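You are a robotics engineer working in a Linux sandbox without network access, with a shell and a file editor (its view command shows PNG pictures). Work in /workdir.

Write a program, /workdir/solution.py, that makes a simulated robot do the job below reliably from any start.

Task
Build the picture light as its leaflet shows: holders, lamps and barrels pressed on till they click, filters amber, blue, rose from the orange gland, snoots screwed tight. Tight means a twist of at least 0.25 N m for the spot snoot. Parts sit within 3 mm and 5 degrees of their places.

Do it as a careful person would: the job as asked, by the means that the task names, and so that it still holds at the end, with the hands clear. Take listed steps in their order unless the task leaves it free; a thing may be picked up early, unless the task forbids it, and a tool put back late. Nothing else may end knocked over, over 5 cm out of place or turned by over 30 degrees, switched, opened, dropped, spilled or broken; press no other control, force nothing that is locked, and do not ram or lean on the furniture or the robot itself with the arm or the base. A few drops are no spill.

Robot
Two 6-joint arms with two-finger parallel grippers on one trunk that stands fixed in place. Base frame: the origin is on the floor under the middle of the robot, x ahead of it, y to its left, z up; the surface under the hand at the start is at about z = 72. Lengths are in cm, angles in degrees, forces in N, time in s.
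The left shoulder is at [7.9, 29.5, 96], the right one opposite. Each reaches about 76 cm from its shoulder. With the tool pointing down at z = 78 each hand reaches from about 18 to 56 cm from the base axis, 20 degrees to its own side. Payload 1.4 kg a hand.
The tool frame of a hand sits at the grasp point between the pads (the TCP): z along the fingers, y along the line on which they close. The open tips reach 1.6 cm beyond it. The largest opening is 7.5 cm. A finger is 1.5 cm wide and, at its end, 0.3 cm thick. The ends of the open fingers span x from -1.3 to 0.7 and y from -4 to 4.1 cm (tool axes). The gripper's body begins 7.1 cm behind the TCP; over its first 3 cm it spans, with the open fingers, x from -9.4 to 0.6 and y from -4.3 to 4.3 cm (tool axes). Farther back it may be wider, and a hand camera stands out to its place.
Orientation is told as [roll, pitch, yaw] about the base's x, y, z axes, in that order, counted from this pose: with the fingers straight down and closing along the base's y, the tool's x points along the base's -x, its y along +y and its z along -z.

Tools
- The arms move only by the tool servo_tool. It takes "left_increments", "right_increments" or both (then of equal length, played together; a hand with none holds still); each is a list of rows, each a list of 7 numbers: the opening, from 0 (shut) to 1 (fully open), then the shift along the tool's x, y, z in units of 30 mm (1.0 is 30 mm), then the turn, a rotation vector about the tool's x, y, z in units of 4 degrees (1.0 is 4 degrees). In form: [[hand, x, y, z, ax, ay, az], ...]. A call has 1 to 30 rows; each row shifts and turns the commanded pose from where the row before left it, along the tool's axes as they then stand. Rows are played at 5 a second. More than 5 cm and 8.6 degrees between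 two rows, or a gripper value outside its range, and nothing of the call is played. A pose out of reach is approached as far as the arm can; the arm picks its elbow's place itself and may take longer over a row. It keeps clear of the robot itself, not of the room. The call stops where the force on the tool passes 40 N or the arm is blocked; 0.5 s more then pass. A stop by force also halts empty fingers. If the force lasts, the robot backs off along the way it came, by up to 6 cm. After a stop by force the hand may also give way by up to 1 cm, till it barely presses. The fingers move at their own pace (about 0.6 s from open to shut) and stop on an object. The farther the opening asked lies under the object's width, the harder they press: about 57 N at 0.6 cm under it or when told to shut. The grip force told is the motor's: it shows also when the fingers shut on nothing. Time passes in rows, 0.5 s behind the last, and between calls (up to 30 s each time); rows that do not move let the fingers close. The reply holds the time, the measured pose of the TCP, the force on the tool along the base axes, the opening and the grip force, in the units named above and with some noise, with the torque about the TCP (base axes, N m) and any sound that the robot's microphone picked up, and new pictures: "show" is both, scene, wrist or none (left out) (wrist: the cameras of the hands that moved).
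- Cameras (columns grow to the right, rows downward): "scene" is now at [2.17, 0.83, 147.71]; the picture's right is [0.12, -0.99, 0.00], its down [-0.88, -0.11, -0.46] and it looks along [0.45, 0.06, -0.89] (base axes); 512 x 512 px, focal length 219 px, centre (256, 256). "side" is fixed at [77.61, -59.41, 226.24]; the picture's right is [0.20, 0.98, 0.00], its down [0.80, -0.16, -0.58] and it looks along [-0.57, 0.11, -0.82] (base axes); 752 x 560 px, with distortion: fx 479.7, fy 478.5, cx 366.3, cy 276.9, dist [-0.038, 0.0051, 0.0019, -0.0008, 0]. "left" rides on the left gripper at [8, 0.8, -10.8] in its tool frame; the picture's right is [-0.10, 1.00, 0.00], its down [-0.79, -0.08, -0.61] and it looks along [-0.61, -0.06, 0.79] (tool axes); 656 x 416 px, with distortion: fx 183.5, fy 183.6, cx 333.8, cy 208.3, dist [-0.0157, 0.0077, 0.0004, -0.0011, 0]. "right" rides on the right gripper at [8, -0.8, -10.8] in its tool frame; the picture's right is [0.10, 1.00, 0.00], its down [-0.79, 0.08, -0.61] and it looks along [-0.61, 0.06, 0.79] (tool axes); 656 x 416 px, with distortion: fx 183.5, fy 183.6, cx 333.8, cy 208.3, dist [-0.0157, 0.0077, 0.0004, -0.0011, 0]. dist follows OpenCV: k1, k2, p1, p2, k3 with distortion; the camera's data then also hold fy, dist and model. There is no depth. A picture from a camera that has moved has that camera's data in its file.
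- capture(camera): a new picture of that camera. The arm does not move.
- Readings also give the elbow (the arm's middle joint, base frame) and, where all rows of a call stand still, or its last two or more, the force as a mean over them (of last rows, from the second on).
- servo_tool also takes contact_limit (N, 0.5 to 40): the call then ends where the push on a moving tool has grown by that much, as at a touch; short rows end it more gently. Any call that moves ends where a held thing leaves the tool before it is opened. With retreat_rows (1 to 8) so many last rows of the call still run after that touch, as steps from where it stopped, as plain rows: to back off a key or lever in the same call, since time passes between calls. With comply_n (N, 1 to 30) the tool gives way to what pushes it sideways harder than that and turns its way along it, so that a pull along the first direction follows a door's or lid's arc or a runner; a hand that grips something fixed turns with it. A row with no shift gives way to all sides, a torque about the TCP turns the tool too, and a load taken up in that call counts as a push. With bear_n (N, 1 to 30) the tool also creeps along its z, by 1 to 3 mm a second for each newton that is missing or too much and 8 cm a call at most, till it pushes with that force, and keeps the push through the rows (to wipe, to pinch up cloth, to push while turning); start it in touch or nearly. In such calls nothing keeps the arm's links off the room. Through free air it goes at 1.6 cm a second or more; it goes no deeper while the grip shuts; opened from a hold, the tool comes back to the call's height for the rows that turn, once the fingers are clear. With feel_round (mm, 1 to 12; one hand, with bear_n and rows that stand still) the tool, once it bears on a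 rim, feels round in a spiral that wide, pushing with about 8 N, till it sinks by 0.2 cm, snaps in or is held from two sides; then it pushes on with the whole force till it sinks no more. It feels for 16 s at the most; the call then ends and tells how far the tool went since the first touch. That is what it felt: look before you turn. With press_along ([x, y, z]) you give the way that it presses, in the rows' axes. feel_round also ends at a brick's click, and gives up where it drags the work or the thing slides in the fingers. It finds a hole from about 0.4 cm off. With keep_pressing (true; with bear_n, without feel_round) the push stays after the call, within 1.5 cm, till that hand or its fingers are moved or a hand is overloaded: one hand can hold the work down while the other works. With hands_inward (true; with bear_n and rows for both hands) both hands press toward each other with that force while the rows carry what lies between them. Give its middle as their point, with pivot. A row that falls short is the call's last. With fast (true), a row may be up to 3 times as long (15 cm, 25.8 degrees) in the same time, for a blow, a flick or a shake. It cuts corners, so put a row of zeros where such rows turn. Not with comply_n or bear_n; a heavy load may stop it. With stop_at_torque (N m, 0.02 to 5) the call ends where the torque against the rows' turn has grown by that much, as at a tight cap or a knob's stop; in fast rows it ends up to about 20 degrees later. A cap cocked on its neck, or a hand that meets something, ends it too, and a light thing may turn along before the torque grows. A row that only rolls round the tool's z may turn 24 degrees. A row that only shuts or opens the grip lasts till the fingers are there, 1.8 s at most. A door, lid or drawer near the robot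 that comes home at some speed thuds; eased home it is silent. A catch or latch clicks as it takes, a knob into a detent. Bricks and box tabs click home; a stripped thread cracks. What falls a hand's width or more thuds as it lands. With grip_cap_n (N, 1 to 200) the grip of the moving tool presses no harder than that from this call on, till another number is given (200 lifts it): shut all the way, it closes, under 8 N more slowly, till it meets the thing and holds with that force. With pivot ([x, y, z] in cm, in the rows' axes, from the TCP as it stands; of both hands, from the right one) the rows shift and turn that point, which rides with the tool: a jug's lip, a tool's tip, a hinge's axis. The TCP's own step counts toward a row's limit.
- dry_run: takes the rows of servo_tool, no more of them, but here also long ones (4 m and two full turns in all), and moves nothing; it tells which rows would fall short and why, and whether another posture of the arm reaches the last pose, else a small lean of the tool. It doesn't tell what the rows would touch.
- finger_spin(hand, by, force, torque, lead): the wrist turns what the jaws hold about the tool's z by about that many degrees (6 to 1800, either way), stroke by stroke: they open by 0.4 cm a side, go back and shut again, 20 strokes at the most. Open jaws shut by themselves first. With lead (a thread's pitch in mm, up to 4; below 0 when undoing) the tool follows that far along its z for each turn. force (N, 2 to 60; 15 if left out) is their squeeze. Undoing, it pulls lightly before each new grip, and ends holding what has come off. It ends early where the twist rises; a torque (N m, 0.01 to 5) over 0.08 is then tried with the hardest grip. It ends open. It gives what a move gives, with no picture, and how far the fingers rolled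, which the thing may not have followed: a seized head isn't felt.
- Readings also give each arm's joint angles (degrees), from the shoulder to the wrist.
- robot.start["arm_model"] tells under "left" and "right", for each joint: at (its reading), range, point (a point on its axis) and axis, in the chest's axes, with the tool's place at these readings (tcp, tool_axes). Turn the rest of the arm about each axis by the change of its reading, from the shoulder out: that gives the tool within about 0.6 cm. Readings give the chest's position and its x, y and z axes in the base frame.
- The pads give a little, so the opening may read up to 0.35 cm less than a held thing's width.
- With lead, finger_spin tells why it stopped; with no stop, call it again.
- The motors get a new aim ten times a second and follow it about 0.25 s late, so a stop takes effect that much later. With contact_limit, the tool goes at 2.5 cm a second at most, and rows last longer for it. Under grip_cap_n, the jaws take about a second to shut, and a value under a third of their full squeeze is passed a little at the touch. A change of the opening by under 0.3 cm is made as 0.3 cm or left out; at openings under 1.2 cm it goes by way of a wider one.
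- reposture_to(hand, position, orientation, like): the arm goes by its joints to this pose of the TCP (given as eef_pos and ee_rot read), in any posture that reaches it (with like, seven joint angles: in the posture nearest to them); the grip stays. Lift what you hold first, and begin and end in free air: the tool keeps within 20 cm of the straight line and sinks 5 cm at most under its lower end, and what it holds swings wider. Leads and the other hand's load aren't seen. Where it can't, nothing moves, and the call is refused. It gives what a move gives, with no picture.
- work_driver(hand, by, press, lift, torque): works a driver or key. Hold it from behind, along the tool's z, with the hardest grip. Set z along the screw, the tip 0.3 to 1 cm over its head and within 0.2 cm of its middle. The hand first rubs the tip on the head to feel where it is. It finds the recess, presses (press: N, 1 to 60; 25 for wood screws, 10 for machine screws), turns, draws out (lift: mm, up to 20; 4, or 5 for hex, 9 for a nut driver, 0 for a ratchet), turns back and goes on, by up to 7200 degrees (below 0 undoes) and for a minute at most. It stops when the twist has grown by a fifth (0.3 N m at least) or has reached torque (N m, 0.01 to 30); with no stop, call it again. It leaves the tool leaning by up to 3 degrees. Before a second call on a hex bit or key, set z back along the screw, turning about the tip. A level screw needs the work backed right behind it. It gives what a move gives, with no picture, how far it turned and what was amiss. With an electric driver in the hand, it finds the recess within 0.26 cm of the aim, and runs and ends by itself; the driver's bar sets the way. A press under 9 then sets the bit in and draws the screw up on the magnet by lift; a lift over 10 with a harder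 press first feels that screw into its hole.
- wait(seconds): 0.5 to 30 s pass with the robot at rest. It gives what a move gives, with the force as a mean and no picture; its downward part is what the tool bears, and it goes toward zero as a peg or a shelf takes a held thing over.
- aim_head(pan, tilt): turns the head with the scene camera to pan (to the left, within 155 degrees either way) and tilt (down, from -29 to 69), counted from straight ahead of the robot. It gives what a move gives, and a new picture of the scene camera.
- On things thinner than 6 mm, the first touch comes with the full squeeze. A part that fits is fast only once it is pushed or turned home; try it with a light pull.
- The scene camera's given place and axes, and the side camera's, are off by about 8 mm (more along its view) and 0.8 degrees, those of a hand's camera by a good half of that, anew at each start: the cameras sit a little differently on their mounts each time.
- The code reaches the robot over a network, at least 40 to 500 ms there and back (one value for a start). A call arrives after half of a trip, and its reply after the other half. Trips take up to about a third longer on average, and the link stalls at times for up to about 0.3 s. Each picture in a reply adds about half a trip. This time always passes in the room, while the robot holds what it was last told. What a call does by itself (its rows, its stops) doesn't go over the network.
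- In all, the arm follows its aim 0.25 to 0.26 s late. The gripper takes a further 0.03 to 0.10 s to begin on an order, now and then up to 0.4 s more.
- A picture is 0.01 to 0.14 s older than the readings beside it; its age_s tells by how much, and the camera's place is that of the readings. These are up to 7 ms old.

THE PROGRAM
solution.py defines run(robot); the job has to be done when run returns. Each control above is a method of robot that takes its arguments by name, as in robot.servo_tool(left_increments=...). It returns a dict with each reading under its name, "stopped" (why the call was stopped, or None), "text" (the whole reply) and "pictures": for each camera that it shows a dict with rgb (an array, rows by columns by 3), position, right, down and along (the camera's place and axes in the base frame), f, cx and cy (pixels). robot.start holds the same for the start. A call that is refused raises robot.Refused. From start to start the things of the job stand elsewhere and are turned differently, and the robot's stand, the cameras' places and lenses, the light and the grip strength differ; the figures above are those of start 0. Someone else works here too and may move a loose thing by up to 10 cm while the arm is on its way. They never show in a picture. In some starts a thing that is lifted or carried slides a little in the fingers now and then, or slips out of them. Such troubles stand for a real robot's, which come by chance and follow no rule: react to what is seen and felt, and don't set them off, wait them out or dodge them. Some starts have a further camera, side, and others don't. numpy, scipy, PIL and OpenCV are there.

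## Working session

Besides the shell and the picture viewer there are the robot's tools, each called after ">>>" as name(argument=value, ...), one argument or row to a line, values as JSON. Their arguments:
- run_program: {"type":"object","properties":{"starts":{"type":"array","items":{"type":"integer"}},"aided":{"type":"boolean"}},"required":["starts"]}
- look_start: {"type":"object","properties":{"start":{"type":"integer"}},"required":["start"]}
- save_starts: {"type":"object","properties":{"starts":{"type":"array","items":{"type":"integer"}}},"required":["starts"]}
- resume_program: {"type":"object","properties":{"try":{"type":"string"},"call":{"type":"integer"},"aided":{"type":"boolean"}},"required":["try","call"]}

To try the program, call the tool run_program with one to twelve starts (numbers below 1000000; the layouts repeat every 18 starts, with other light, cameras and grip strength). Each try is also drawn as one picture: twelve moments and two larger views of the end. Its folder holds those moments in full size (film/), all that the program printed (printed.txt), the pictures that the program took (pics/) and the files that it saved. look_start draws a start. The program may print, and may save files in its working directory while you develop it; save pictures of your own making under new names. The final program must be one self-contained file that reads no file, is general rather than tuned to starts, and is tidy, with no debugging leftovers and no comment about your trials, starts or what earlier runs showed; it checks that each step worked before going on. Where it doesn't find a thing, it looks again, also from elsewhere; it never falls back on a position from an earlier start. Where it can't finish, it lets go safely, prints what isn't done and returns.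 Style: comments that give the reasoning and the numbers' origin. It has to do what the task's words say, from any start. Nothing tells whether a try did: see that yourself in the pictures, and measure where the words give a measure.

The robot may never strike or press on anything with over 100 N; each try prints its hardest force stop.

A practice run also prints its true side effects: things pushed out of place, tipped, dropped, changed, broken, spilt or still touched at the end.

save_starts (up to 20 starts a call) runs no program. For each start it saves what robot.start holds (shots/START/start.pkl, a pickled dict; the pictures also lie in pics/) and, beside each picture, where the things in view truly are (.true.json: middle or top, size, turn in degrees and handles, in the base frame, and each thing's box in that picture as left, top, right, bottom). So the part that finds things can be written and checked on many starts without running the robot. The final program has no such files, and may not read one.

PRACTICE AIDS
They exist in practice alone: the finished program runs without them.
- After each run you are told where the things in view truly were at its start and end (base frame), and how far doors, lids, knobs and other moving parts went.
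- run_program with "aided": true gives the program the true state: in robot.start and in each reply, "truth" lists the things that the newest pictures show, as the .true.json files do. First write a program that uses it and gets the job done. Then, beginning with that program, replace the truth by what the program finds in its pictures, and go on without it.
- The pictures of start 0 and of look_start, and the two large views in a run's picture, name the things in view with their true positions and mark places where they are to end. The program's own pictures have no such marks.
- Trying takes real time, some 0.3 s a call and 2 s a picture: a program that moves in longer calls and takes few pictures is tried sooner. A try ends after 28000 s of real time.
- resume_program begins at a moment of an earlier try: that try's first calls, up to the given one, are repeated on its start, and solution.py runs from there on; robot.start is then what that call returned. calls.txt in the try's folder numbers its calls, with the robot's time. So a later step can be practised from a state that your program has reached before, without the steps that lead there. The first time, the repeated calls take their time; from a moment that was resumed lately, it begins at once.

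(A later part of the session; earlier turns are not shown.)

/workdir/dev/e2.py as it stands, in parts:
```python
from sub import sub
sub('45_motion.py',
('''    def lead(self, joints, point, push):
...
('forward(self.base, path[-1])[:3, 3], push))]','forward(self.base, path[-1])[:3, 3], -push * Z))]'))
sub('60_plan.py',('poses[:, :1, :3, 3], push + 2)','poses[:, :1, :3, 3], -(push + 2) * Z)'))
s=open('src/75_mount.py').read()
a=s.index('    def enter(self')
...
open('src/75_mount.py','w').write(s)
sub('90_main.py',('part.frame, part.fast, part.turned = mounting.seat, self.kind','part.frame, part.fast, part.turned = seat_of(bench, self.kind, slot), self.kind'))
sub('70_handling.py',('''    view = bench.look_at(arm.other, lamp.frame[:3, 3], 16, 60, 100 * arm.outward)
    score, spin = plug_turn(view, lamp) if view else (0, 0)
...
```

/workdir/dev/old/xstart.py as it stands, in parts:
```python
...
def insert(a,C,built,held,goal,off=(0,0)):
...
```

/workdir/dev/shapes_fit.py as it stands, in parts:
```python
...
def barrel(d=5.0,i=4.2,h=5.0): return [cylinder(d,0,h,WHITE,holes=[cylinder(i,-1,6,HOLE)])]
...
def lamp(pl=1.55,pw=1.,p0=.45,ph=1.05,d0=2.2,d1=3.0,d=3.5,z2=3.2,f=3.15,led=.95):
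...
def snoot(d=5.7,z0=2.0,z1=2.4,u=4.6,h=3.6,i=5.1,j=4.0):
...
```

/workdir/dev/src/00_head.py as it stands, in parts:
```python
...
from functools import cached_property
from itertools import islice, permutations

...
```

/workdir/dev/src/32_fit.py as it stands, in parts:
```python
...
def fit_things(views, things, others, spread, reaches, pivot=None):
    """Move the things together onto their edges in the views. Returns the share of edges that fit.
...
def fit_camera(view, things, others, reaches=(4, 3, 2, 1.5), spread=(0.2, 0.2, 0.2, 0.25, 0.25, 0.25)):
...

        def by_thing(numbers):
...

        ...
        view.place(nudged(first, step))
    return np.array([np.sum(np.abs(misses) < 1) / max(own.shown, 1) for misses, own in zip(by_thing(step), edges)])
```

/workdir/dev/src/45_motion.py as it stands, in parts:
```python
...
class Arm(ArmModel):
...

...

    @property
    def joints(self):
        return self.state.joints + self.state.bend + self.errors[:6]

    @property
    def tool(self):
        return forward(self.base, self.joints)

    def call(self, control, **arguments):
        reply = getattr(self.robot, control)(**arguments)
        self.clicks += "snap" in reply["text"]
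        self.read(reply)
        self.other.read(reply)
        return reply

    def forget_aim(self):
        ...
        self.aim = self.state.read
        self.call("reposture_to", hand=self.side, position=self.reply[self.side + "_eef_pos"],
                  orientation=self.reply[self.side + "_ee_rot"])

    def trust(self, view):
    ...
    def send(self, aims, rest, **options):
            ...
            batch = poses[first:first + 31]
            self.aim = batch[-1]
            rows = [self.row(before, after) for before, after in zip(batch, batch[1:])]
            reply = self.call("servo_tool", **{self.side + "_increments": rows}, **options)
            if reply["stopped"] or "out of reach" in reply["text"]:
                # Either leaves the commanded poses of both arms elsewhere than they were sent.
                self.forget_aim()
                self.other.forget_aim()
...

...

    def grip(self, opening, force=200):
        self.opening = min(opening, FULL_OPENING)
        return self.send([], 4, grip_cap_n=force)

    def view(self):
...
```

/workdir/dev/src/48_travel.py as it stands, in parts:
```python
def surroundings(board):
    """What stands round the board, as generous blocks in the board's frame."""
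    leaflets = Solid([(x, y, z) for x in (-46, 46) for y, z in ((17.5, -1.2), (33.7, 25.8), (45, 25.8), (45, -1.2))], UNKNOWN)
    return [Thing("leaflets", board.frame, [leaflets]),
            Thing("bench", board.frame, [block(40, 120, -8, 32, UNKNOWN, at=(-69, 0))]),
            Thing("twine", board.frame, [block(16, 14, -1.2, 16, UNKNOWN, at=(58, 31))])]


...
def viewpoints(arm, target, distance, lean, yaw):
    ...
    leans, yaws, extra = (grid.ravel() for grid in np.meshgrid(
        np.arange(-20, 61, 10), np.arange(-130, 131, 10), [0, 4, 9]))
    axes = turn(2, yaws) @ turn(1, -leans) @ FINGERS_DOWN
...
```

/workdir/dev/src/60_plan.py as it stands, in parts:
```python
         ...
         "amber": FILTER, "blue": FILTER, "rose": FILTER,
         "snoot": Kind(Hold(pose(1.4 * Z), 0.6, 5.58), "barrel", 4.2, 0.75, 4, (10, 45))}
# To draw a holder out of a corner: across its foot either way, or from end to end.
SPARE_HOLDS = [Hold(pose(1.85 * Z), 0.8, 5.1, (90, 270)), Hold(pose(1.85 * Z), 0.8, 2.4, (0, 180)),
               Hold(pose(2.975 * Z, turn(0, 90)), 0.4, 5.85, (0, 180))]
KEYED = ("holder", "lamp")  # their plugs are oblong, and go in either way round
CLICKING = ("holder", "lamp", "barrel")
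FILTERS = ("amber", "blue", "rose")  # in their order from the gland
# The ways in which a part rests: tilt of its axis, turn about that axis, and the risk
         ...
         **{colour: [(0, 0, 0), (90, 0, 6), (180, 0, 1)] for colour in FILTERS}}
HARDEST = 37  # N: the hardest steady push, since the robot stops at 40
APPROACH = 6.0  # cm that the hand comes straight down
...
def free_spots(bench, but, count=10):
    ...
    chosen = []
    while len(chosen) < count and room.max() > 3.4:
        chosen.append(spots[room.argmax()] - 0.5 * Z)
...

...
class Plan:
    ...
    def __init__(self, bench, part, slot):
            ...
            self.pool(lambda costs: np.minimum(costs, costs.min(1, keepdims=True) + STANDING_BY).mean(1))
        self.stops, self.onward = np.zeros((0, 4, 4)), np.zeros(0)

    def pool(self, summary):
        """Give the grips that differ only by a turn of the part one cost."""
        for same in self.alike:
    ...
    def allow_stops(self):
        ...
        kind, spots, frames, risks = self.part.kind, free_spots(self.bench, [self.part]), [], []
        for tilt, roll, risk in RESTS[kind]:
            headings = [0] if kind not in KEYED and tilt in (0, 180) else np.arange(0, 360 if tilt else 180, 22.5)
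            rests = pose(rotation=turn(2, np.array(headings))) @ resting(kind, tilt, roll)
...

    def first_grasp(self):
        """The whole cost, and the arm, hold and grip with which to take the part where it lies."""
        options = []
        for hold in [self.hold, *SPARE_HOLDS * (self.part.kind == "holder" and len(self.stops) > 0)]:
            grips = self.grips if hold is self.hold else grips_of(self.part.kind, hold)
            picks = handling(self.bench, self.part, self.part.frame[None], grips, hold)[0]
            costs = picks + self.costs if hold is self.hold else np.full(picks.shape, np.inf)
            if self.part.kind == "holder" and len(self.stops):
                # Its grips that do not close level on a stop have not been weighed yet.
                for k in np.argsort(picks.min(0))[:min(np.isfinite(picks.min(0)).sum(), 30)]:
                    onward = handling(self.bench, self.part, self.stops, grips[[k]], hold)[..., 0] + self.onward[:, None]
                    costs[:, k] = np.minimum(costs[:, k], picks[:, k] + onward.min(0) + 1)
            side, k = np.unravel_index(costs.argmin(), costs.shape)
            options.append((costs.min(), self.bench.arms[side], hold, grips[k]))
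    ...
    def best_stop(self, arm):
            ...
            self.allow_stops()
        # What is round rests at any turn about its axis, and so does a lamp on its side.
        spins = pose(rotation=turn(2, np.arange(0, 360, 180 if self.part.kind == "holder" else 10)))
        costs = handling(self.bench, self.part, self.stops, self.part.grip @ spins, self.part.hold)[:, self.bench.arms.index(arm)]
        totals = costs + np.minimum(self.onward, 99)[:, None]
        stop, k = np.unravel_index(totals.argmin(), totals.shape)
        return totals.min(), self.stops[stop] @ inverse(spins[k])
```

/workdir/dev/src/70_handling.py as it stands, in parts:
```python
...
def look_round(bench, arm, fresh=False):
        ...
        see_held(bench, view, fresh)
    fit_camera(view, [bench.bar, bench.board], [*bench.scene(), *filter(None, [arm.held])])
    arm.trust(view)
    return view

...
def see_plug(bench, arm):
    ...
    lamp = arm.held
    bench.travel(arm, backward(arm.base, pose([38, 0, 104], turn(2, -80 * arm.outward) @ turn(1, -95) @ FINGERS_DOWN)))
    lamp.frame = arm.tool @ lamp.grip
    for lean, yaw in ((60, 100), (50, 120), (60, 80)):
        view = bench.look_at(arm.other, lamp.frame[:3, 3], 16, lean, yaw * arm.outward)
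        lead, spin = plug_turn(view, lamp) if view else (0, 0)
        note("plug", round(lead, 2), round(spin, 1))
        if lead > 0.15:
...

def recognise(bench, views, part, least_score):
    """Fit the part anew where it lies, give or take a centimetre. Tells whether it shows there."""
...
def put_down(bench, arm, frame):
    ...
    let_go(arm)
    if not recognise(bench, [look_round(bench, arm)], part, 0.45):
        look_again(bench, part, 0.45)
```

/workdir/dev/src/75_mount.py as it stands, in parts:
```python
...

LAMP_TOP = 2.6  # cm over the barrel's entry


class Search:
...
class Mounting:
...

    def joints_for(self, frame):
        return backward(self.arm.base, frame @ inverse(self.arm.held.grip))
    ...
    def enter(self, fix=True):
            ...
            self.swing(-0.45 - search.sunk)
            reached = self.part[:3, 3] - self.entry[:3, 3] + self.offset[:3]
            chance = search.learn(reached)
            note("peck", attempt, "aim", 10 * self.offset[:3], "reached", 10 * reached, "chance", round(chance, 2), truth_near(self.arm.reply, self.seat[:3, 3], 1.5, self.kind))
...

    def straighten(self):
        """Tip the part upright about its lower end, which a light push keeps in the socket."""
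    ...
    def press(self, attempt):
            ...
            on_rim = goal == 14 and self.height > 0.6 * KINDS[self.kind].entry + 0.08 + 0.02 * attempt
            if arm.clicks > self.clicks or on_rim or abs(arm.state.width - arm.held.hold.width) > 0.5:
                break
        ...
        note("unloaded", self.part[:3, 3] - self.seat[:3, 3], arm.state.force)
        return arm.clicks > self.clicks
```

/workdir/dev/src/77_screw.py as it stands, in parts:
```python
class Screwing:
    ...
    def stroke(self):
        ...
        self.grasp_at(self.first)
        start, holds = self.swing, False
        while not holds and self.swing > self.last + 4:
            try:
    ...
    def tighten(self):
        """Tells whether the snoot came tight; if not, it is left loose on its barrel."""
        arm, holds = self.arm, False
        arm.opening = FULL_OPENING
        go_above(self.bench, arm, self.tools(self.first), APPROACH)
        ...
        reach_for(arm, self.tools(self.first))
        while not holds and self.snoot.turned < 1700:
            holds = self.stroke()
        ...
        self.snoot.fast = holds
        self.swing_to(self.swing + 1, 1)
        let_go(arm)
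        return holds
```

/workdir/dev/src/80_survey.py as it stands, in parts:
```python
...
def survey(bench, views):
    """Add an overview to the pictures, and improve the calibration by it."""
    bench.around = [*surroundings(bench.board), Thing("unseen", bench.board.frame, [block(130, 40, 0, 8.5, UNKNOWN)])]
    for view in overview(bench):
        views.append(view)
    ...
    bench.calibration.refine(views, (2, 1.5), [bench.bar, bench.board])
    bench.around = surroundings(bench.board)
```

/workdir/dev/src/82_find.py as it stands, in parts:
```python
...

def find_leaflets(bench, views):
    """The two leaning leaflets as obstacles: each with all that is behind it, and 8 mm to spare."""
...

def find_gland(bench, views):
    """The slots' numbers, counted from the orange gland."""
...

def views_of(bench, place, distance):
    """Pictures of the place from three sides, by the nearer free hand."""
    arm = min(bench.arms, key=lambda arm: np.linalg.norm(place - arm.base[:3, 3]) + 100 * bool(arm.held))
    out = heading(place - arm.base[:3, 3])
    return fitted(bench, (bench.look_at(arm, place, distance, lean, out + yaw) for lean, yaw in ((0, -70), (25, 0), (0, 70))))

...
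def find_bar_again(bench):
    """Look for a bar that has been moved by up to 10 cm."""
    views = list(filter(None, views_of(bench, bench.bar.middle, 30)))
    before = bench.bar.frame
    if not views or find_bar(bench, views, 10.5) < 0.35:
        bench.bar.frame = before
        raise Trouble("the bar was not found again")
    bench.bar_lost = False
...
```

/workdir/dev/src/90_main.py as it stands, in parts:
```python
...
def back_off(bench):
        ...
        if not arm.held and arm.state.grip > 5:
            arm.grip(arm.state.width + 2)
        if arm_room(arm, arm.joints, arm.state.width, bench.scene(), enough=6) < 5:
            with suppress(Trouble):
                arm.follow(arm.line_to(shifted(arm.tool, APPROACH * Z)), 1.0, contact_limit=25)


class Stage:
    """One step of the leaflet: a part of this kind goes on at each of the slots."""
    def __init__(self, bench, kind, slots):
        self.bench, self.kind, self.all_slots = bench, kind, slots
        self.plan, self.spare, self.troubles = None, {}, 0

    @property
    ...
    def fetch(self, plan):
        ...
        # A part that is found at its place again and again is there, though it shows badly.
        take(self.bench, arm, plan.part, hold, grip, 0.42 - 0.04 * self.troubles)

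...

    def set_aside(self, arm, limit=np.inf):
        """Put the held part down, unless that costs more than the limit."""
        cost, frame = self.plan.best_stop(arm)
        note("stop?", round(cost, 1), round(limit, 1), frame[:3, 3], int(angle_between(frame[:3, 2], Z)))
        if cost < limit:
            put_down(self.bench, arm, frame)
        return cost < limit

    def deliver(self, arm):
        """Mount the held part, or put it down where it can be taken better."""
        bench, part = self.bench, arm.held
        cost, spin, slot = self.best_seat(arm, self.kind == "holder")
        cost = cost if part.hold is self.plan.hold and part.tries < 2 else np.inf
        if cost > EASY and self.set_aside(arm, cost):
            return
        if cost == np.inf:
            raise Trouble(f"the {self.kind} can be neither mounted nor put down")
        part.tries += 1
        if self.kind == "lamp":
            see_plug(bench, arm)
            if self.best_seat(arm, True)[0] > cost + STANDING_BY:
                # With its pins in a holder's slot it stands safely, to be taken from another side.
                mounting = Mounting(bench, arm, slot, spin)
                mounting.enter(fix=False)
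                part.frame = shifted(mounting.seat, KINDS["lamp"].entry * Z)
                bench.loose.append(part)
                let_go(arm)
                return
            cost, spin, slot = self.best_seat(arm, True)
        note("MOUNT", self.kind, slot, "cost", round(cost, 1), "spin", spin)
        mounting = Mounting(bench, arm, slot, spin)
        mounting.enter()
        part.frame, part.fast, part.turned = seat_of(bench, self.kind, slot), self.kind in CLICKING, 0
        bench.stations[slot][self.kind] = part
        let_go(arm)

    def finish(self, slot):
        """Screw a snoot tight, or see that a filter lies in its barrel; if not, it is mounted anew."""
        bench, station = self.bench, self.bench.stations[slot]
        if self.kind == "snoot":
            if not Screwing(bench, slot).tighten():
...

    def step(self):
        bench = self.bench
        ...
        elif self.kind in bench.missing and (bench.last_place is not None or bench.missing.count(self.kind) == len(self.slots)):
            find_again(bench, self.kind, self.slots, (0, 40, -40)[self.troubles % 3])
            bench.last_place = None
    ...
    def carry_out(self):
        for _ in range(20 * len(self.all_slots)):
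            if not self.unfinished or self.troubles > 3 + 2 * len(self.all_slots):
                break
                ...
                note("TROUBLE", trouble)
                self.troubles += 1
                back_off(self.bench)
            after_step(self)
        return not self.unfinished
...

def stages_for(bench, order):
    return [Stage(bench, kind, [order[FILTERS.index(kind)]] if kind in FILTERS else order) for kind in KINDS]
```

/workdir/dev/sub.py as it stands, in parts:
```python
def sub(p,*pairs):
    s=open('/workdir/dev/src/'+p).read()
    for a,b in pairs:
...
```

```bash
cd /workdir; cat > /tmp/e1.py <<'E'
import sys;sys.path.insert(0,'/workdir/dev')
from sub import sub
sub('32_fit.py',
('''    return np.array([np.sum(np.abs(misses) < 1) / max(own.shown, 1) for misses, own in zip(by_thing(step), edges)])''',
'''    # Where little of a thing is in the picture, nothing speaks against it.
    return np.array([(np.sum(np.abs(misses) < 1) + 10) / (own.shown + 10) for misses, own in zip(by_thing(step), edges)])'''))
sub('45_motion.py',
('''        reply = getattr(self.robot, control)(**arguments)
''','''        try:
            reply = getattr(self.robot, control)(**arguments)
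        except self.robot.Refused as refusal:
            raise Trouble(str(refusal)) from refusal
'''),
('''        self.call("reposture_to", hand=self.side, position=self.reply[self.side + "_eef_pos"],
                  orientation=self.reply[self.side + "_ee_rot"])
''','''        with suppress(Trouble):
            self.call("reposture_to", hand=self.side, position=self.reply[self.side + "_eef_pos"],
                      orientation=self.reply[self.side + "_ee_rot"])
'''),
('''            self.aim = batch[-1]
            rows = [self.row(before, after) for before, after in zip(batch, batch[1:])]
            reply = self.call("servo_tool", **{self.side + "_increments": rows}, **options)
''','''            rows = [self.row(before, after) for before, after in zip(batch, batch[1:])]
            reply = self.call("servo_tool", **{self.side + "_increments": rows}, **options)
            self.aim = batch[-1]
            self.read(reply)
'''),
('''    def grip(self, opening, force=200):
        self.opening = min(opening, FULL_OPENING)
        return self.send([], 4, grip_cap_n=force)
''','''    def wiggle(self, point, sideways, inwards=0.0):
        """Bear on the point with 5 N while a side force goes twice round, so that a ring slides off a rim."""
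        outwards = unit((point - self.base[:3, 3]) * [1, 1, 0])
        circle = np.r_[np.full(16, sideways), 0][:, None] * (turn(2, 45 * np.arange(1, 18)) @ outwards)
        forces = np.minimum(np.arange(1, 18) / 3, 1)[:, None] * (circle - inwards * outwards - 5 * Z)
        self.send(self.state.joints + self.lead(self.joints, point, forces), 2)

    def grip(self, opening):
        self.opening = min(opening, FULL_OPENING)
        try:
            self.send([], 4)
        except Trouble:  # the hand was wedged off its aim, and is now aimed where it stands
            self.send([], 4)
'''))
sub('48_travel.py',
('''    leaflets = Solid([(x, y, z) for x in (-46, 46) for y, z in ((17.5, -1.2), (33.7, 25.8), (45, 25.8), (45, -1.2))], UNKNOWN)
    return [Thing("leaflets", board.frame, [leaflets]),
            Thing("bench", board.frame, [block(40, 120, -8, 32, UNKNOWN, at=(-69, 0))]),
            Thing("twine", board.frame, [block(16, 14, -1.2, 16, UNKNOWN, at=(58, 31))])]
''','''    return [Thing("bench", board.frame, [block(40, 120, -8, 32, UNKNOWN, at=(-69, 0))]),
            Thing("twine", board.frame, [block(16, 14, -1.2, 16, UNKNOWN, at=(58, 31))])]


# The two leaflets lean back behind the board: their places in its frame, give or take 4 cm, and
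# a solid that takes in one of them with all that is behind it and 8 mm to spare.
LEAFLETS = [pose([x, 22, 0]) for x in (-21.75, 22.75)]
LEAFLET_ROOM = [Solid([(x, y, z) for x in (-23.5, 23.5) for y, z in ((-0.9, -1.2), (15.6, 26.2), (30, 26.2), (30, -1.2))], UNKNOWN)]


def unseen_leaflet(board, place):
    return Thing("leaflet", board.frame @ shifted(place, -4 * Y), LEAFLET_ROOM)
'''),
('np.arange(-20, 61, 10)','np.arange(-20, 81, 10)'))
sub('80_survey.py',
('''    bench.around = [*surroundings(bench.board), Thing("unseen", bench.board.frame, [block(130, 40, 0, 8.5, UNKNOWN)])]
''','''    bench.around = [*surroundings(bench.board), *(unseen_leaflet(bench.board, place) for place in LEAFLETS),
                    Thing("unseen", bench.board.frame, [block(130, 40, 0, 8.5, UNKNOWN)])]
'''),
('''    bench.around = surroundings(bench.board)''','''    bench.around = [*surroundings(bench.board), *(find_leaflet(bench, views, place) for place in LEAFLETS)]'''))
s=open('/workdir/dev/src/82_find.py').read();a=s.index('def find_leaflets');b=s.index('def find_gland')
open('/workdir/dev/src/82_find.py','w').write(s[:a]+'''def find_leaflet(bench, views, place):
    """The room that must be left to the leaflet that stands about here."""
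    board, others = bench.board.frame, [Thing("desk", bench.board.frame), *bench.scene()]
    guesses = [Thing("leaflet", board @ place @ pose(rotation=turn(2, yaw))) for yaw in range(-6, 7)]
    shifts = np.array([[along, back, 0] for along in np.arange(-3, 3.1, 0.5) for back in np.arange(-5, 5.1, 0.15)])
    score, leaflet = best_guesses(best_views(views, (board @ place)[:3, 3], 4), guesses, others, shifts @ board[:3, :3].T)[0]
    note("leaflet", round(score, 2), (inverse(board) @ leaflet.frame)[:2, 3])
    return Thing("leaflet", leaflet.frame, LEAFLET_ROOM) if score > FOUND else unseen_leaflet(bench.board, place)


'''+s[b:])
sub('82_find.py',
('''def views_of(bench, place, distance):
    """Pictures of the place from three sides, by the nearer free hand."""''','''def views_of(bench, place, distance, lean=0):
    """Pictures of the place from three sides, by the nearer free hand."""'''),
('''bench.look_at(arm, place, distance, lean, out + yaw) for lean, yaw in ((0, -70), (25, 0), (0, 70))))''',
 '''bench.look_at(arm, place, distance, lean + more, out + yaw) for more, yaw in ((0, -70), (25, 0), (0, 70))))'''),
('''    views = list(filter(None, views_of(bench, bench.bar.middle, 30)))
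    before = bench.bar.frame
    if not views or find_bar(bench, views, 10.5) < 0.35:
        bench.bar.frame = before
''','''    views, before = views_of(bench, bench.bar.middle, 30), bench.bar.frame
    score = find_bar(bench, views, 10.5) if views else 0
    note("bar again", round(score, 2), bench.bar.frame[:2, 3] - before[:2, 3])
    if score < 0.35:
        bench.bar.frame = before
        stand_up(bench)
'''))
sub('60_plan.py',
('''"barrel", 4.2, 0.75, 4, (10, 45))}''','''"barrel", 4.2, 0.75, 6.5, (10, 45))}'''),
('''# To draw a holder out of a corner: across its foot either way, or from end to end.
SPARE_HOLDS = [Hold(pose(1.85 * Z), 0.8, 5.1, (90, 270)), Hold(pose(1.85 * Z), 0.8, 2.4, (0, 180)),
               Hold(pose(2.975 * Z, turn(0, 90)), 0.4, 5.85, (0, 180))]
''','''# To draw a holder out of a corner: across its foot either way, or from end to end.
# To get a lamp off its face: with the fingertips, further down its reflector.
SPARE_HOLDS = {"holder": [Hold(pose(1.85 * Z), 0.8, 5.1, (90, 270)), Hold(pose(1.85 * Z), 0.8, 2.4, (0, 180)),
                          Hold(pose(2.975 * Z, turn(0, 90)), 0.4, 5.85, (0, 180))],
               "lamp": [Hold(pose(2.7 * Z), 1.35, 3.25)]}
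'''),
('''HARDEST = 37''','''TOPPLING = {"lamp": [(112, 90, 6)]}  # set down so, a lamp falls onto its side
HARDEST = 37'''),
('''        for tilt, roll, risk in RESTS[kind]:
            headings''','''        for tilt, roll, risk in RESTS[kind] + TOPPLING.get(kind, []):
            headings'''),
('''        for hold in [self.hold, *SPARE_HOLDS * (self.part.kind == "holder" and len(self.stops) > 0)]:
            grips = self.grips if hold is self.hold else grips_of(self.part.kind, hold)
            picks = handling(self.bench, self.part, self.part.frame[None], grips, hold)[0]
            costs = picks + self.costs if hold is self.hold else np.full(picks.shape, np.inf)
            if self.part.kind == "holder" and len(self.stops):
                # Its grips that do not close level on a stop have not been weighed yet.
                for k in np.argsort(picks.min(0))[:min(np.isfinite(picks.min(0)).sum(), 30)]:
                    onward = handling(self.bench, self.part, self.stops, grips[[k]], hold)[..., 0] + self.onward[:, None]
                    costs[:, k] = np.minimum(costs[:, k], picks[:, k] + onward.min(0) + 1)
''','''        kind = self.part.kind
        spares = SPARE_HOLDS.get(kind, []) if len(self.stops) and (kind == "holder" or self.part.frame[2, 2] < -0.9) else []
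        for hold in [self.hold, *spares]:
            grips = self.grips if hold is self.hold else grips_of(kind, hold)
            picks = handling(self.bench, self.part, self.part.frame[None], grips, hold)[0]
            costs = picks + self.costs if hold is self.hold else np.full(picks.shape, np.inf)
            if spares:
                # These grips have not been weighed for the stops yet. A lamp's differ only in their lean.
                groups = np.arange(len(grips)) if kind == "holder" else lean_of(grips).round()
                usable = np.argsort(picks.min(0))[:np.isfinite(picks.min(0)).sum()]
                for group in list(dict.fromkeys(groups[usable]))[:30]:
                    same = groups == group
                    onward = self.leaving(grips[same][0], hold) + self.onward[:, None, None]
                    costs[:, same] = np.minimum(costs[:, same], picks[:, same] + onward.min((0, 2))[:, None] + 1)
'''),
('''    def first_grasp(self):''','''    def leaving(self, grip, hold):
        """The cost of leaving the part with this grip: by stop, arm and turn of the part."""
        return handling(self.bench, self.part, self.stops, grip @ self.spins, hold)

    def first_grasp(self):'''),
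('''        self.stops, self.onward = np.zeros((0, 4, 4)), np.zeros(0)
''','''        self.stops, self.onward = np.zeros((0, 4, 4)), np.zeros(0)
        # What is round rests at any turn about its axis, and so does a lamp on its side.
        self.spins = pose(rotation=turn(2, np.arange(0, 360, 180 if part.kind == "holder" else 10)))
'''),
('''        # What is round rests at any turn about its axis, and so does a lamp on its side.
        spins = pose(rotation=turn(2, np.arange(0, 360, 180 if self.part.kind == "holder" else 10)))
        costs = handling(self.bench, self.part, self.stops, self.part.grip @ spins, self.part.hold)[:, self.bench.arms.index(arm)]
        totals = costs + np.minimum(self.onward, 99)[:, None]
        stop, k = np.unravel_index(totals.argmin(), totals.shape)
        return totals.min(), self.stops[stop] @ inverse(spins[k])
''','''        totals = self.leaving(self.part.grip, self.part.hold)[:, self.bench.arms.index(arm)] + np.minimum(self.onward, 99)[:, None]
        stop, k = np.unravel_index(totals.argmin(), totals.shape)
        return totals.min(), self.stops[stop] @ inverse(self.spins[k])


def any_stop(bench, arm):
    """A pose in which the held part just touches the bare board, whether it will stay so or topple."""
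    part, tools = arm.held, []
    points = np.concatenate([apply(part.grip, part.corners), finger_points(FULL_OPENING) + 0.2 * Z])
    for spot in free_spots(bench, []):
        for lean, yaw in product((0, 20, 40), range(-120, 121, 30)):
            tool = leaning(arm, spot, lean, yaw)
            tools.append(shifted(tool, (spot[2] - apply(tool, points)[:, 2].min() + 0.05) * Z))
    return tools[cramp(bench, arm, np.array(tools), pick_opening(part.hold), []).argmin()] @ part.grip
'''),
('''    while len(chosen) < count and room.max() > 3.4:''','''    while len(chosen) < count and (room.max() > 3.4 or not chosen):'''))
sub('00_head.py',('islice, permutations','islice, permutations, product'))
sub('70_handling.py',
('''    fit_camera(view, [bench.bar, bench.board], [*bench.scene(), *filter(None, [arm.held])])
    arm.trust(view)
''','''    shares = fit_camera(view, [bench.bar, bench.board], [*bench.scene(), *filter(None, [arm.held])])
    note("round", shares)
    bench.bar_lost |= shares[0] < 0.25
    arm.trust(view)
'''),
('''    bench.travel(arm, backward(arm.base, pose([38, 0, 104], turn(2, -80 * arm.outward) @ turn(1, -95) @ FINGERS_DOWN)))
    lamp.frame = arm.tool @ lamp.grip
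    for lean, yaw in ((60, 100), (50, 120), (60, 80)):
''','''    # The plug points across to the other arm, where that can look at it within 20 degrees of its axis.
    across = turn(2, -80 * arm.outward) @ turn(1, -80) @ turn(2, np.arange(0, 360, 10))
    heights = np.array([91, 96, 101])
    choices = backward(arm.base, pose([38, 0, 0] + heights[:, None, None] * Z, across) @ inverse(lamp.grip))
    bench.clear_away(arm.other)
    roomy = (arm_room(arm, choices, arm.state.width, bench.obstacles(arm)) > 2.5) & (trunk_room(arm, choices) > 1)
    merits = np.minimum(joint_room(choices), 12) - 0.5 * heights[:, None] - 0.03 * np.abs(choices - arm.joints).max(-1) - 99 * ~roomy
    bench.move(arm, choices[np.unravel_index(merits.argmax(), merits.shape)])
    lamp.frame = arm.tool @ lamp.grip
    for lean, yaw in ((70, 90), (60, 110), (60, 80)):
'''),
('''        note("plug", round(lead, 2), round(spin, 1))''','''        note("plug", round(lead, 2), round(spin, 1), lamp.frame[:3, 3], view and angle_between(lamp.frame[:3, 3] - view.eye, lamp.frame[:3, 2]).round())'''),
('''    if not recognise(bench, [look_round(bench, arm)], part, 0.45):
        look_again(bench, part, 0.45)''','''    if not recognise(bench, [look_round(bench, arm)], part, least_likeness(part)):
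        look_again(bench, part, least_likeness(part))'''),
('''def recognise(''','''def least_likeness(part):
    """How well one picture must show a part at its known place. A lamp mirrors, and shows fainter."""
    return 0.33 if part.kind == "lamp" else 0.42


def recognise('''))
sub('75_mount.py',
('''    def joints_for(''','''    @property
    def caught(self):
        """Whether the part may be fast, so that lifting it would drag the bar. A snoot's thread takes at once."""
        if self.kind == "snoot":
            return self.height < OVER_FILTER and np.linalg.norm((self.part - self.seat)[:2, 3]) < 0.8
        return self.arm.clicks > self.clicks

    def joints_for('''),
('''LAMP_TOP = 2.6  # cm over the barrel's entry
''','''LAMP_TOP = 2.6  # cm over the barrel's entry
OVER_FILTER = 1.05  # cm over its seat: a snoot stands on its filter at 1.5, on its barrel's rim at 0.75
'''),
('''            reached = self.part[:3, 3] - self.entry[:3, 3] + self.offset[:3]
''','''            if self.caught:
                return
            reached = self.part[:3, 3] - self.entry[:3, 3] + self.offset[:3]
'''),
('''    def straighten(self):''','''    def slip_on(self):
        """Hook the snoot's far edge over its barrel, tip it upright and wiggle it down onto the thread."""
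        arm, height = self.arm, self.approach()[1]
        outwards = unit((self.seat - arm.base)[:3, 3] * [1, 1, 0])
        for attempt in range(6):
            self.offset[:3] = 0.05 * outwards + 0.08 * attempt * turn(2, 140 * attempt + 40) @ outwards
            self.hover(height)
            self.sight()
            self.set_wrist(tolerance=0.1)
            self.swing(-0.6)
            note("snoot down", self.part[:3, 3] - self.seat[:3, 3], tz(self))
            arm.wiggle(self.part[:3, 3], 3, inwards=1.5)
            self.straighten()
            for sideways in (3.5, 4.5, 5.5):
                note("snoot", tz(self))
                if self.height > 0.45:  # on its thread, it is 0.25 over its seat
                    arm.wiggle(self.part[:3, 3], sideways)
            note("snoot end", tz(self))
            if self.height < OVER_FILTER:
                return
        raise Trouble("the snoot does not find its barrel")

    def mount(self):
        try:
            self.slip_on() if self.kind == "snoot" else self.enter()
        except Trouble:
            if not self.caught:
                raise

    def straighten(self):'''),
('''            if arm.clicks > self.clicks or on_rim or''','''            if self.caught or on_rim or'''),
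('''        return arm.clicks > self.clicks
''','''        return self.caught
'''))
sub('77_screw.py',
('''        start, holds = self.swing, False
''','''        if self.snoot.turned < 150:  # it may still hang on the rim
            self.arm.wiggle(self.snoot.frame[:3, 3], 4.5)
        start, holds = self.swing, False
'''),
('''        """Tells whether the snoot came tight; if not, it is left loose on its barrel."""
        arm, holds = self.arm, False
''','''        """Turn the snoot till it is tight, for four turns at most."""
        arm, holds, limit = self.arm, False, self.snoot.turned + 1440
'''),
('''self.snoot.turned < 1700''','''self.snoot.turned < limit'''),
('''        self.swing_to(self.swing + 1, 1)
        let_go(arm)
        return holds''','''        with suppress(Trouble):
            self.swing_to(self.swing + 1, 1)
        let_go(arm)
        if not holds:
            raise Trouble("the snoot did not come tight")'''))
s=open('/workdir/dev/src/90_main.py').read();a=s.index('    def set_aside');b=s.index('    def step(')
open('/workdir/dev/src/90_main.py','w').write(s[:a]+'''    def set_aside(self, arm, limit=np.inf):
        """Put the held part down, unless that costs more than the limit."""
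        cost, frame = self.plan.best_stop(arm)
        note("stop?", round(cost, 1), round(limit, 1), frame[:3, 3], int(angle_between(frame[:3, 2], Z)))
        if cost <= limit:
            put_down(self.bench, arm, frame if cost < np.inf else any_stop(self.bench, arm))
        return cost <= limit

    def stand_by(self, arm):
        """Stand a lamp with its pins in a holder's slot, to be taken from a side that suits its plug."""
        lamp, (_, spin, slot) = arm.held, self.best_seat(arm, False)
        mounting = Mounting(self.bench, arm, slot, spin)
        mounting.enter(fix=False)
        lamp.frame = shifted(mounting.seat, KINDS["lamp"].entry * Z)
        self.bench.loose.append(lamp)
        let_go(arm)

    def deliver(self, arm):
        """Mount the held part, or put it down where it can be taken better."""
        bench, part = self.bench, arm.held
        cost, spin, slot = self.best_seat(arm, self.kind == "holder")
        # Where mounting fails again and again, the fault may lie in how the part is held.
        cost = cost + 30 * max(part.tries - 1, 0) if part.hold is self.plan.hold else np.inf
        if cost > EASY and self.set_aside(arm, cost):
            return
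        part.tries += 1
        if self.kind == "lamp":
            see_plug(bench, arm)
            least, (cost, spin, slot) = cost, self.best_seat(arm, True)
            if cost > least + STANDING_BY:
                self.stand_by(arm)
                return
        note("MOUNT", self.kind, slot, "cost", round(cost, 1), "spin", spin)
        Mounting(bench, arm, slot, spin).mount()
        part.frame, part.fast, part.turned = seat_of(bench, self.kind, slot), self.kind in CLICKING, 0
        bench.stations[slot][self.kind] = part
        let_go(arm)

    def inspect(self, slot, highest, aside, tilt):
        """See that a part lies on its barrel within these bounds; if not, it is to be mounted anew."""
        bench, station = self.bench, self.bench.stations[slot]
        views = views_of(bench, station[self.kind].middle, 17, lean=25)
        mounted = station.pop(self.kind)
        fit_things(views, list(station.values()), bench.scene(), (0.12, 0.12, 0.04, 1.5, 1.5, 1.5), (4, 3, 2, 1.5),
                   station["holder"].frame @ pose(0.6 * Z))
        score, part = on_socket(bench, views, self.kind, slot)
        off = inverse(station["barrel"].frame @ pose(KINDS[self.kind].seat * Z)) @ part.frame
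        note("INSPECT", self.kind, round(score, 2), off[:3, 3], angle_between(off[:3, 2], Z).round(1), len(views), truth_near(views[-1].arm.reply, part.middle, 1.5, self.kind))
        if score > 0.42 and off[2, 3] < highest and np.hypot(*off[:2, 3]) < aside and angle_between(off[:3, 2], Z) < tilt:
            station[self.kind] = mounted
            return
        bench.loose += [part] * int(score > FOUND)
        bench.last_place = part.middle
        raise Trouble(f"the {self.kind} does not lie as it should on its barrel")

    def finish(self, slot):
        """Make sure of a filter, or screw a snoot tight."""
        part = self.bench.stations[slot][self.kind]
        if self.kind == "snoot":
            # From the rim it drops in as it is turned. If it has not after four turns, its thread is not in.
            self.inspect(slot, OVER_FILTER if part.turned < 1400 else 0.45, 0.6, 12)
            Screwing(self.bench, slot).tighten()
        else:
            # With one side on the rim, a filter is 0.3 cm too high and tilted by 8 degrees.
            self.inspect(slot, 0.22, 0.33, 4.5)
            part.fast = True

'''+s[b:])
sub('90_main.py',
('''plan.part, hold, grip, 0.42 - 0.04 * self.troubles)''','''plan.part, hold, grip, least_likeness(plan.part) - 0.03 * min(self.troubles, 4))'''),
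('''self.slots, (0, 40, -40)[self.troubles % 3])''','''self.slots, self.troubles)'''),
('''self.troubles > 3 + 2 * len(self.all_slots)''','''self.troubles > 5 + 3 * len(self.all_slots)'''),
('''                self.troubles += 1
                back_off(self.bench)
''','''                self.troubles, self.last_trouble = self.troubles + 1, trouble
                back_off(self.bench)
'''),
('''        self.plan, self.spare, self.troubles = None, {}, 0
''','''        self.plan, self.spare, self.troubles, self.last_trouble = None, {}, 0, "too many steps"
'''),
('''            arm.grip(arm.state.width + 2)
''','''            with suppress(Trouble):
                arm.grip(arm.state.width + 2)
'''),
('''def stages_for(bench, order):
    return [Stage(bench, kind, [order[FILTERS.index(kind)]] if kind in FILTERS else order) for kind in KINDS]
''','''def stages_for(bench, order):
    return [Stage(bench, kind, [order[FILTERS.index(kind)]] if kind in FILTERS else order) for kind in KINDS]


def build(bench):
    """Follow the leaflet, step by step. Returns what is left undone."""
    try:
        order = prepare(bench)
    except Trouble as trouble:
        return f"nothing is mounted, since {trouble}"
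    clear_behind(bench)
    stages = stages_for(bench, order)
    for stage in stages:
        if not stage.carry_out():
            empty_hands(stage)
            left = ", ".join(f"{len(own.unfinished)} x {own.kind}" for own in stages if own.unfinished)
            return f"still to mount: {left} ({stage.last_trouble})"
    return None


def run(robot):
    bench = Bench(robot)
    undone = build(bench)
    for arm in bench.arms:
        with suppress(Trouble):
            bench.clear_away(arm)
    print(f"Not done: {undone}." if undone else "The picture light is built.")
'''))
E
python3 /tmp/e1.py; grep -n "grip(.*," dev/src/*.py | head; cat >> dev/xbase.py <<'E'
def tz(M):
    T=M.arm.reply.get('truth',[]);s=M.seat[:3,3]
    g=lambda n:min([t for t in T if NAMES.get(t['name'])==n] or [dict(centre=[0,0,0],tilt=0)],key=lambda t:np.linalg.norm(np.array(t['centre'])-s))
    a,b=g('snoot'),g('barrel');return '%.2f(%.1f t%s b%s)'%(M.height,a['centre'][2]-b['centre'][2]-3.53,a.get('tilt'),b.get('tilt'))
E
dev/go.sh; python3 dev/undef.py solution.py; cat dev/fake0.py | head -40
```

```text
dev/src/45_motion.py:157:    def grip(self, opening):
undefined []
"""kinematic stand-in: only to catch crashes"""
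import pickle,sys,json,glob,os,numpy as np
os.makedirs('/tmp/fk',exist_ok=True);os.chdir('/tmp/fk')
G={};exec(compile(open('/workdir/solution.py').read(),'solution.py','exec'),G);globals().update({k:v for k,v in G.items() if k[0]!='_' and k not in('run',)})
class Fake:
    class Refused(Exception):pass
    def __init__(s,n):
        s.start=pickle.load(open(f'/workdir/shots/{n}/start.pkl','rb'));th={}
        for f in glob.glob(f'/workdir/shots/{n}/pics/*.true.json'):
            for t in json.load(open(f))['things']: th[(t['name'],tuple(t['centre']))]=t
        s.start['truth']=list(th.values());s.T={k:read_pose(s.start,k) for k in('left','right')};s.t=0;s.w={'left':7.5,'right':7.5}
        s.base={k:ArmModel(k,s.start).given_base for k in s.T}
    def rep(s,pics=()):
        r=dict(s.start);r['pictures']={k:s.start['pictures'][k] for k in pics};r['text']='';r['stopped']=None;r['time_s']=s.t
        for k,T in s.T.items():
            r[k+'_eef_pos']=T[:3,3].round(2).tolist();r[k+'_ee_rot']=Rotation.from_matrix(T[:3,:3]@FINGERS_DOWN).as_euler('xyz',degrees=True).round(1).tolist();r[k+'_width']=s.w[k]
        return r
    def servo_tool(s,show='none',**kw):
        sides=[k for k in s.T if k+'_increments' in kw]
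        for k in sides:
            rows=np.array(kw[k+'_increments']);assert 1<=len(rows)<=30
            for r in rows:
                assert 0<=r[0]<=1 and np.linalg.norm(r[1:4])*3<=5 and (np.linalg.norm(r[4:])*4<=8.6 or abs(r[1:6]).max()==0),r
                s.T[k]=s.T[k]@pose(r[1:4]*3,from_vector(r[4:]*4));s.t+=.2;s.w[k]=r[0]*7.5
                q=backward(s.base[k],s.T[k])
                s.bad=getattr(s,'__dict__').get('bad',0)+(joint_room(q)<-5)
        s.t+=.8
        return s.rep(sides if show!='none' else ())
    def capture(s,camera): return dict(pictures={camera:s.start['pictures'][camera]},text='')
    def __getattr__(s,n): return lambda **kw:s.rep()
f=Fake(int(sys.argv[1]));G['run'](f);sys.stdout=sys.__stdout__;print('time',f.t,'out of range rows',f.bad);o=open('out.txt').read();print(o[-int(sys.argv[2]) if len(sys.argv)>2 else -700:])
```

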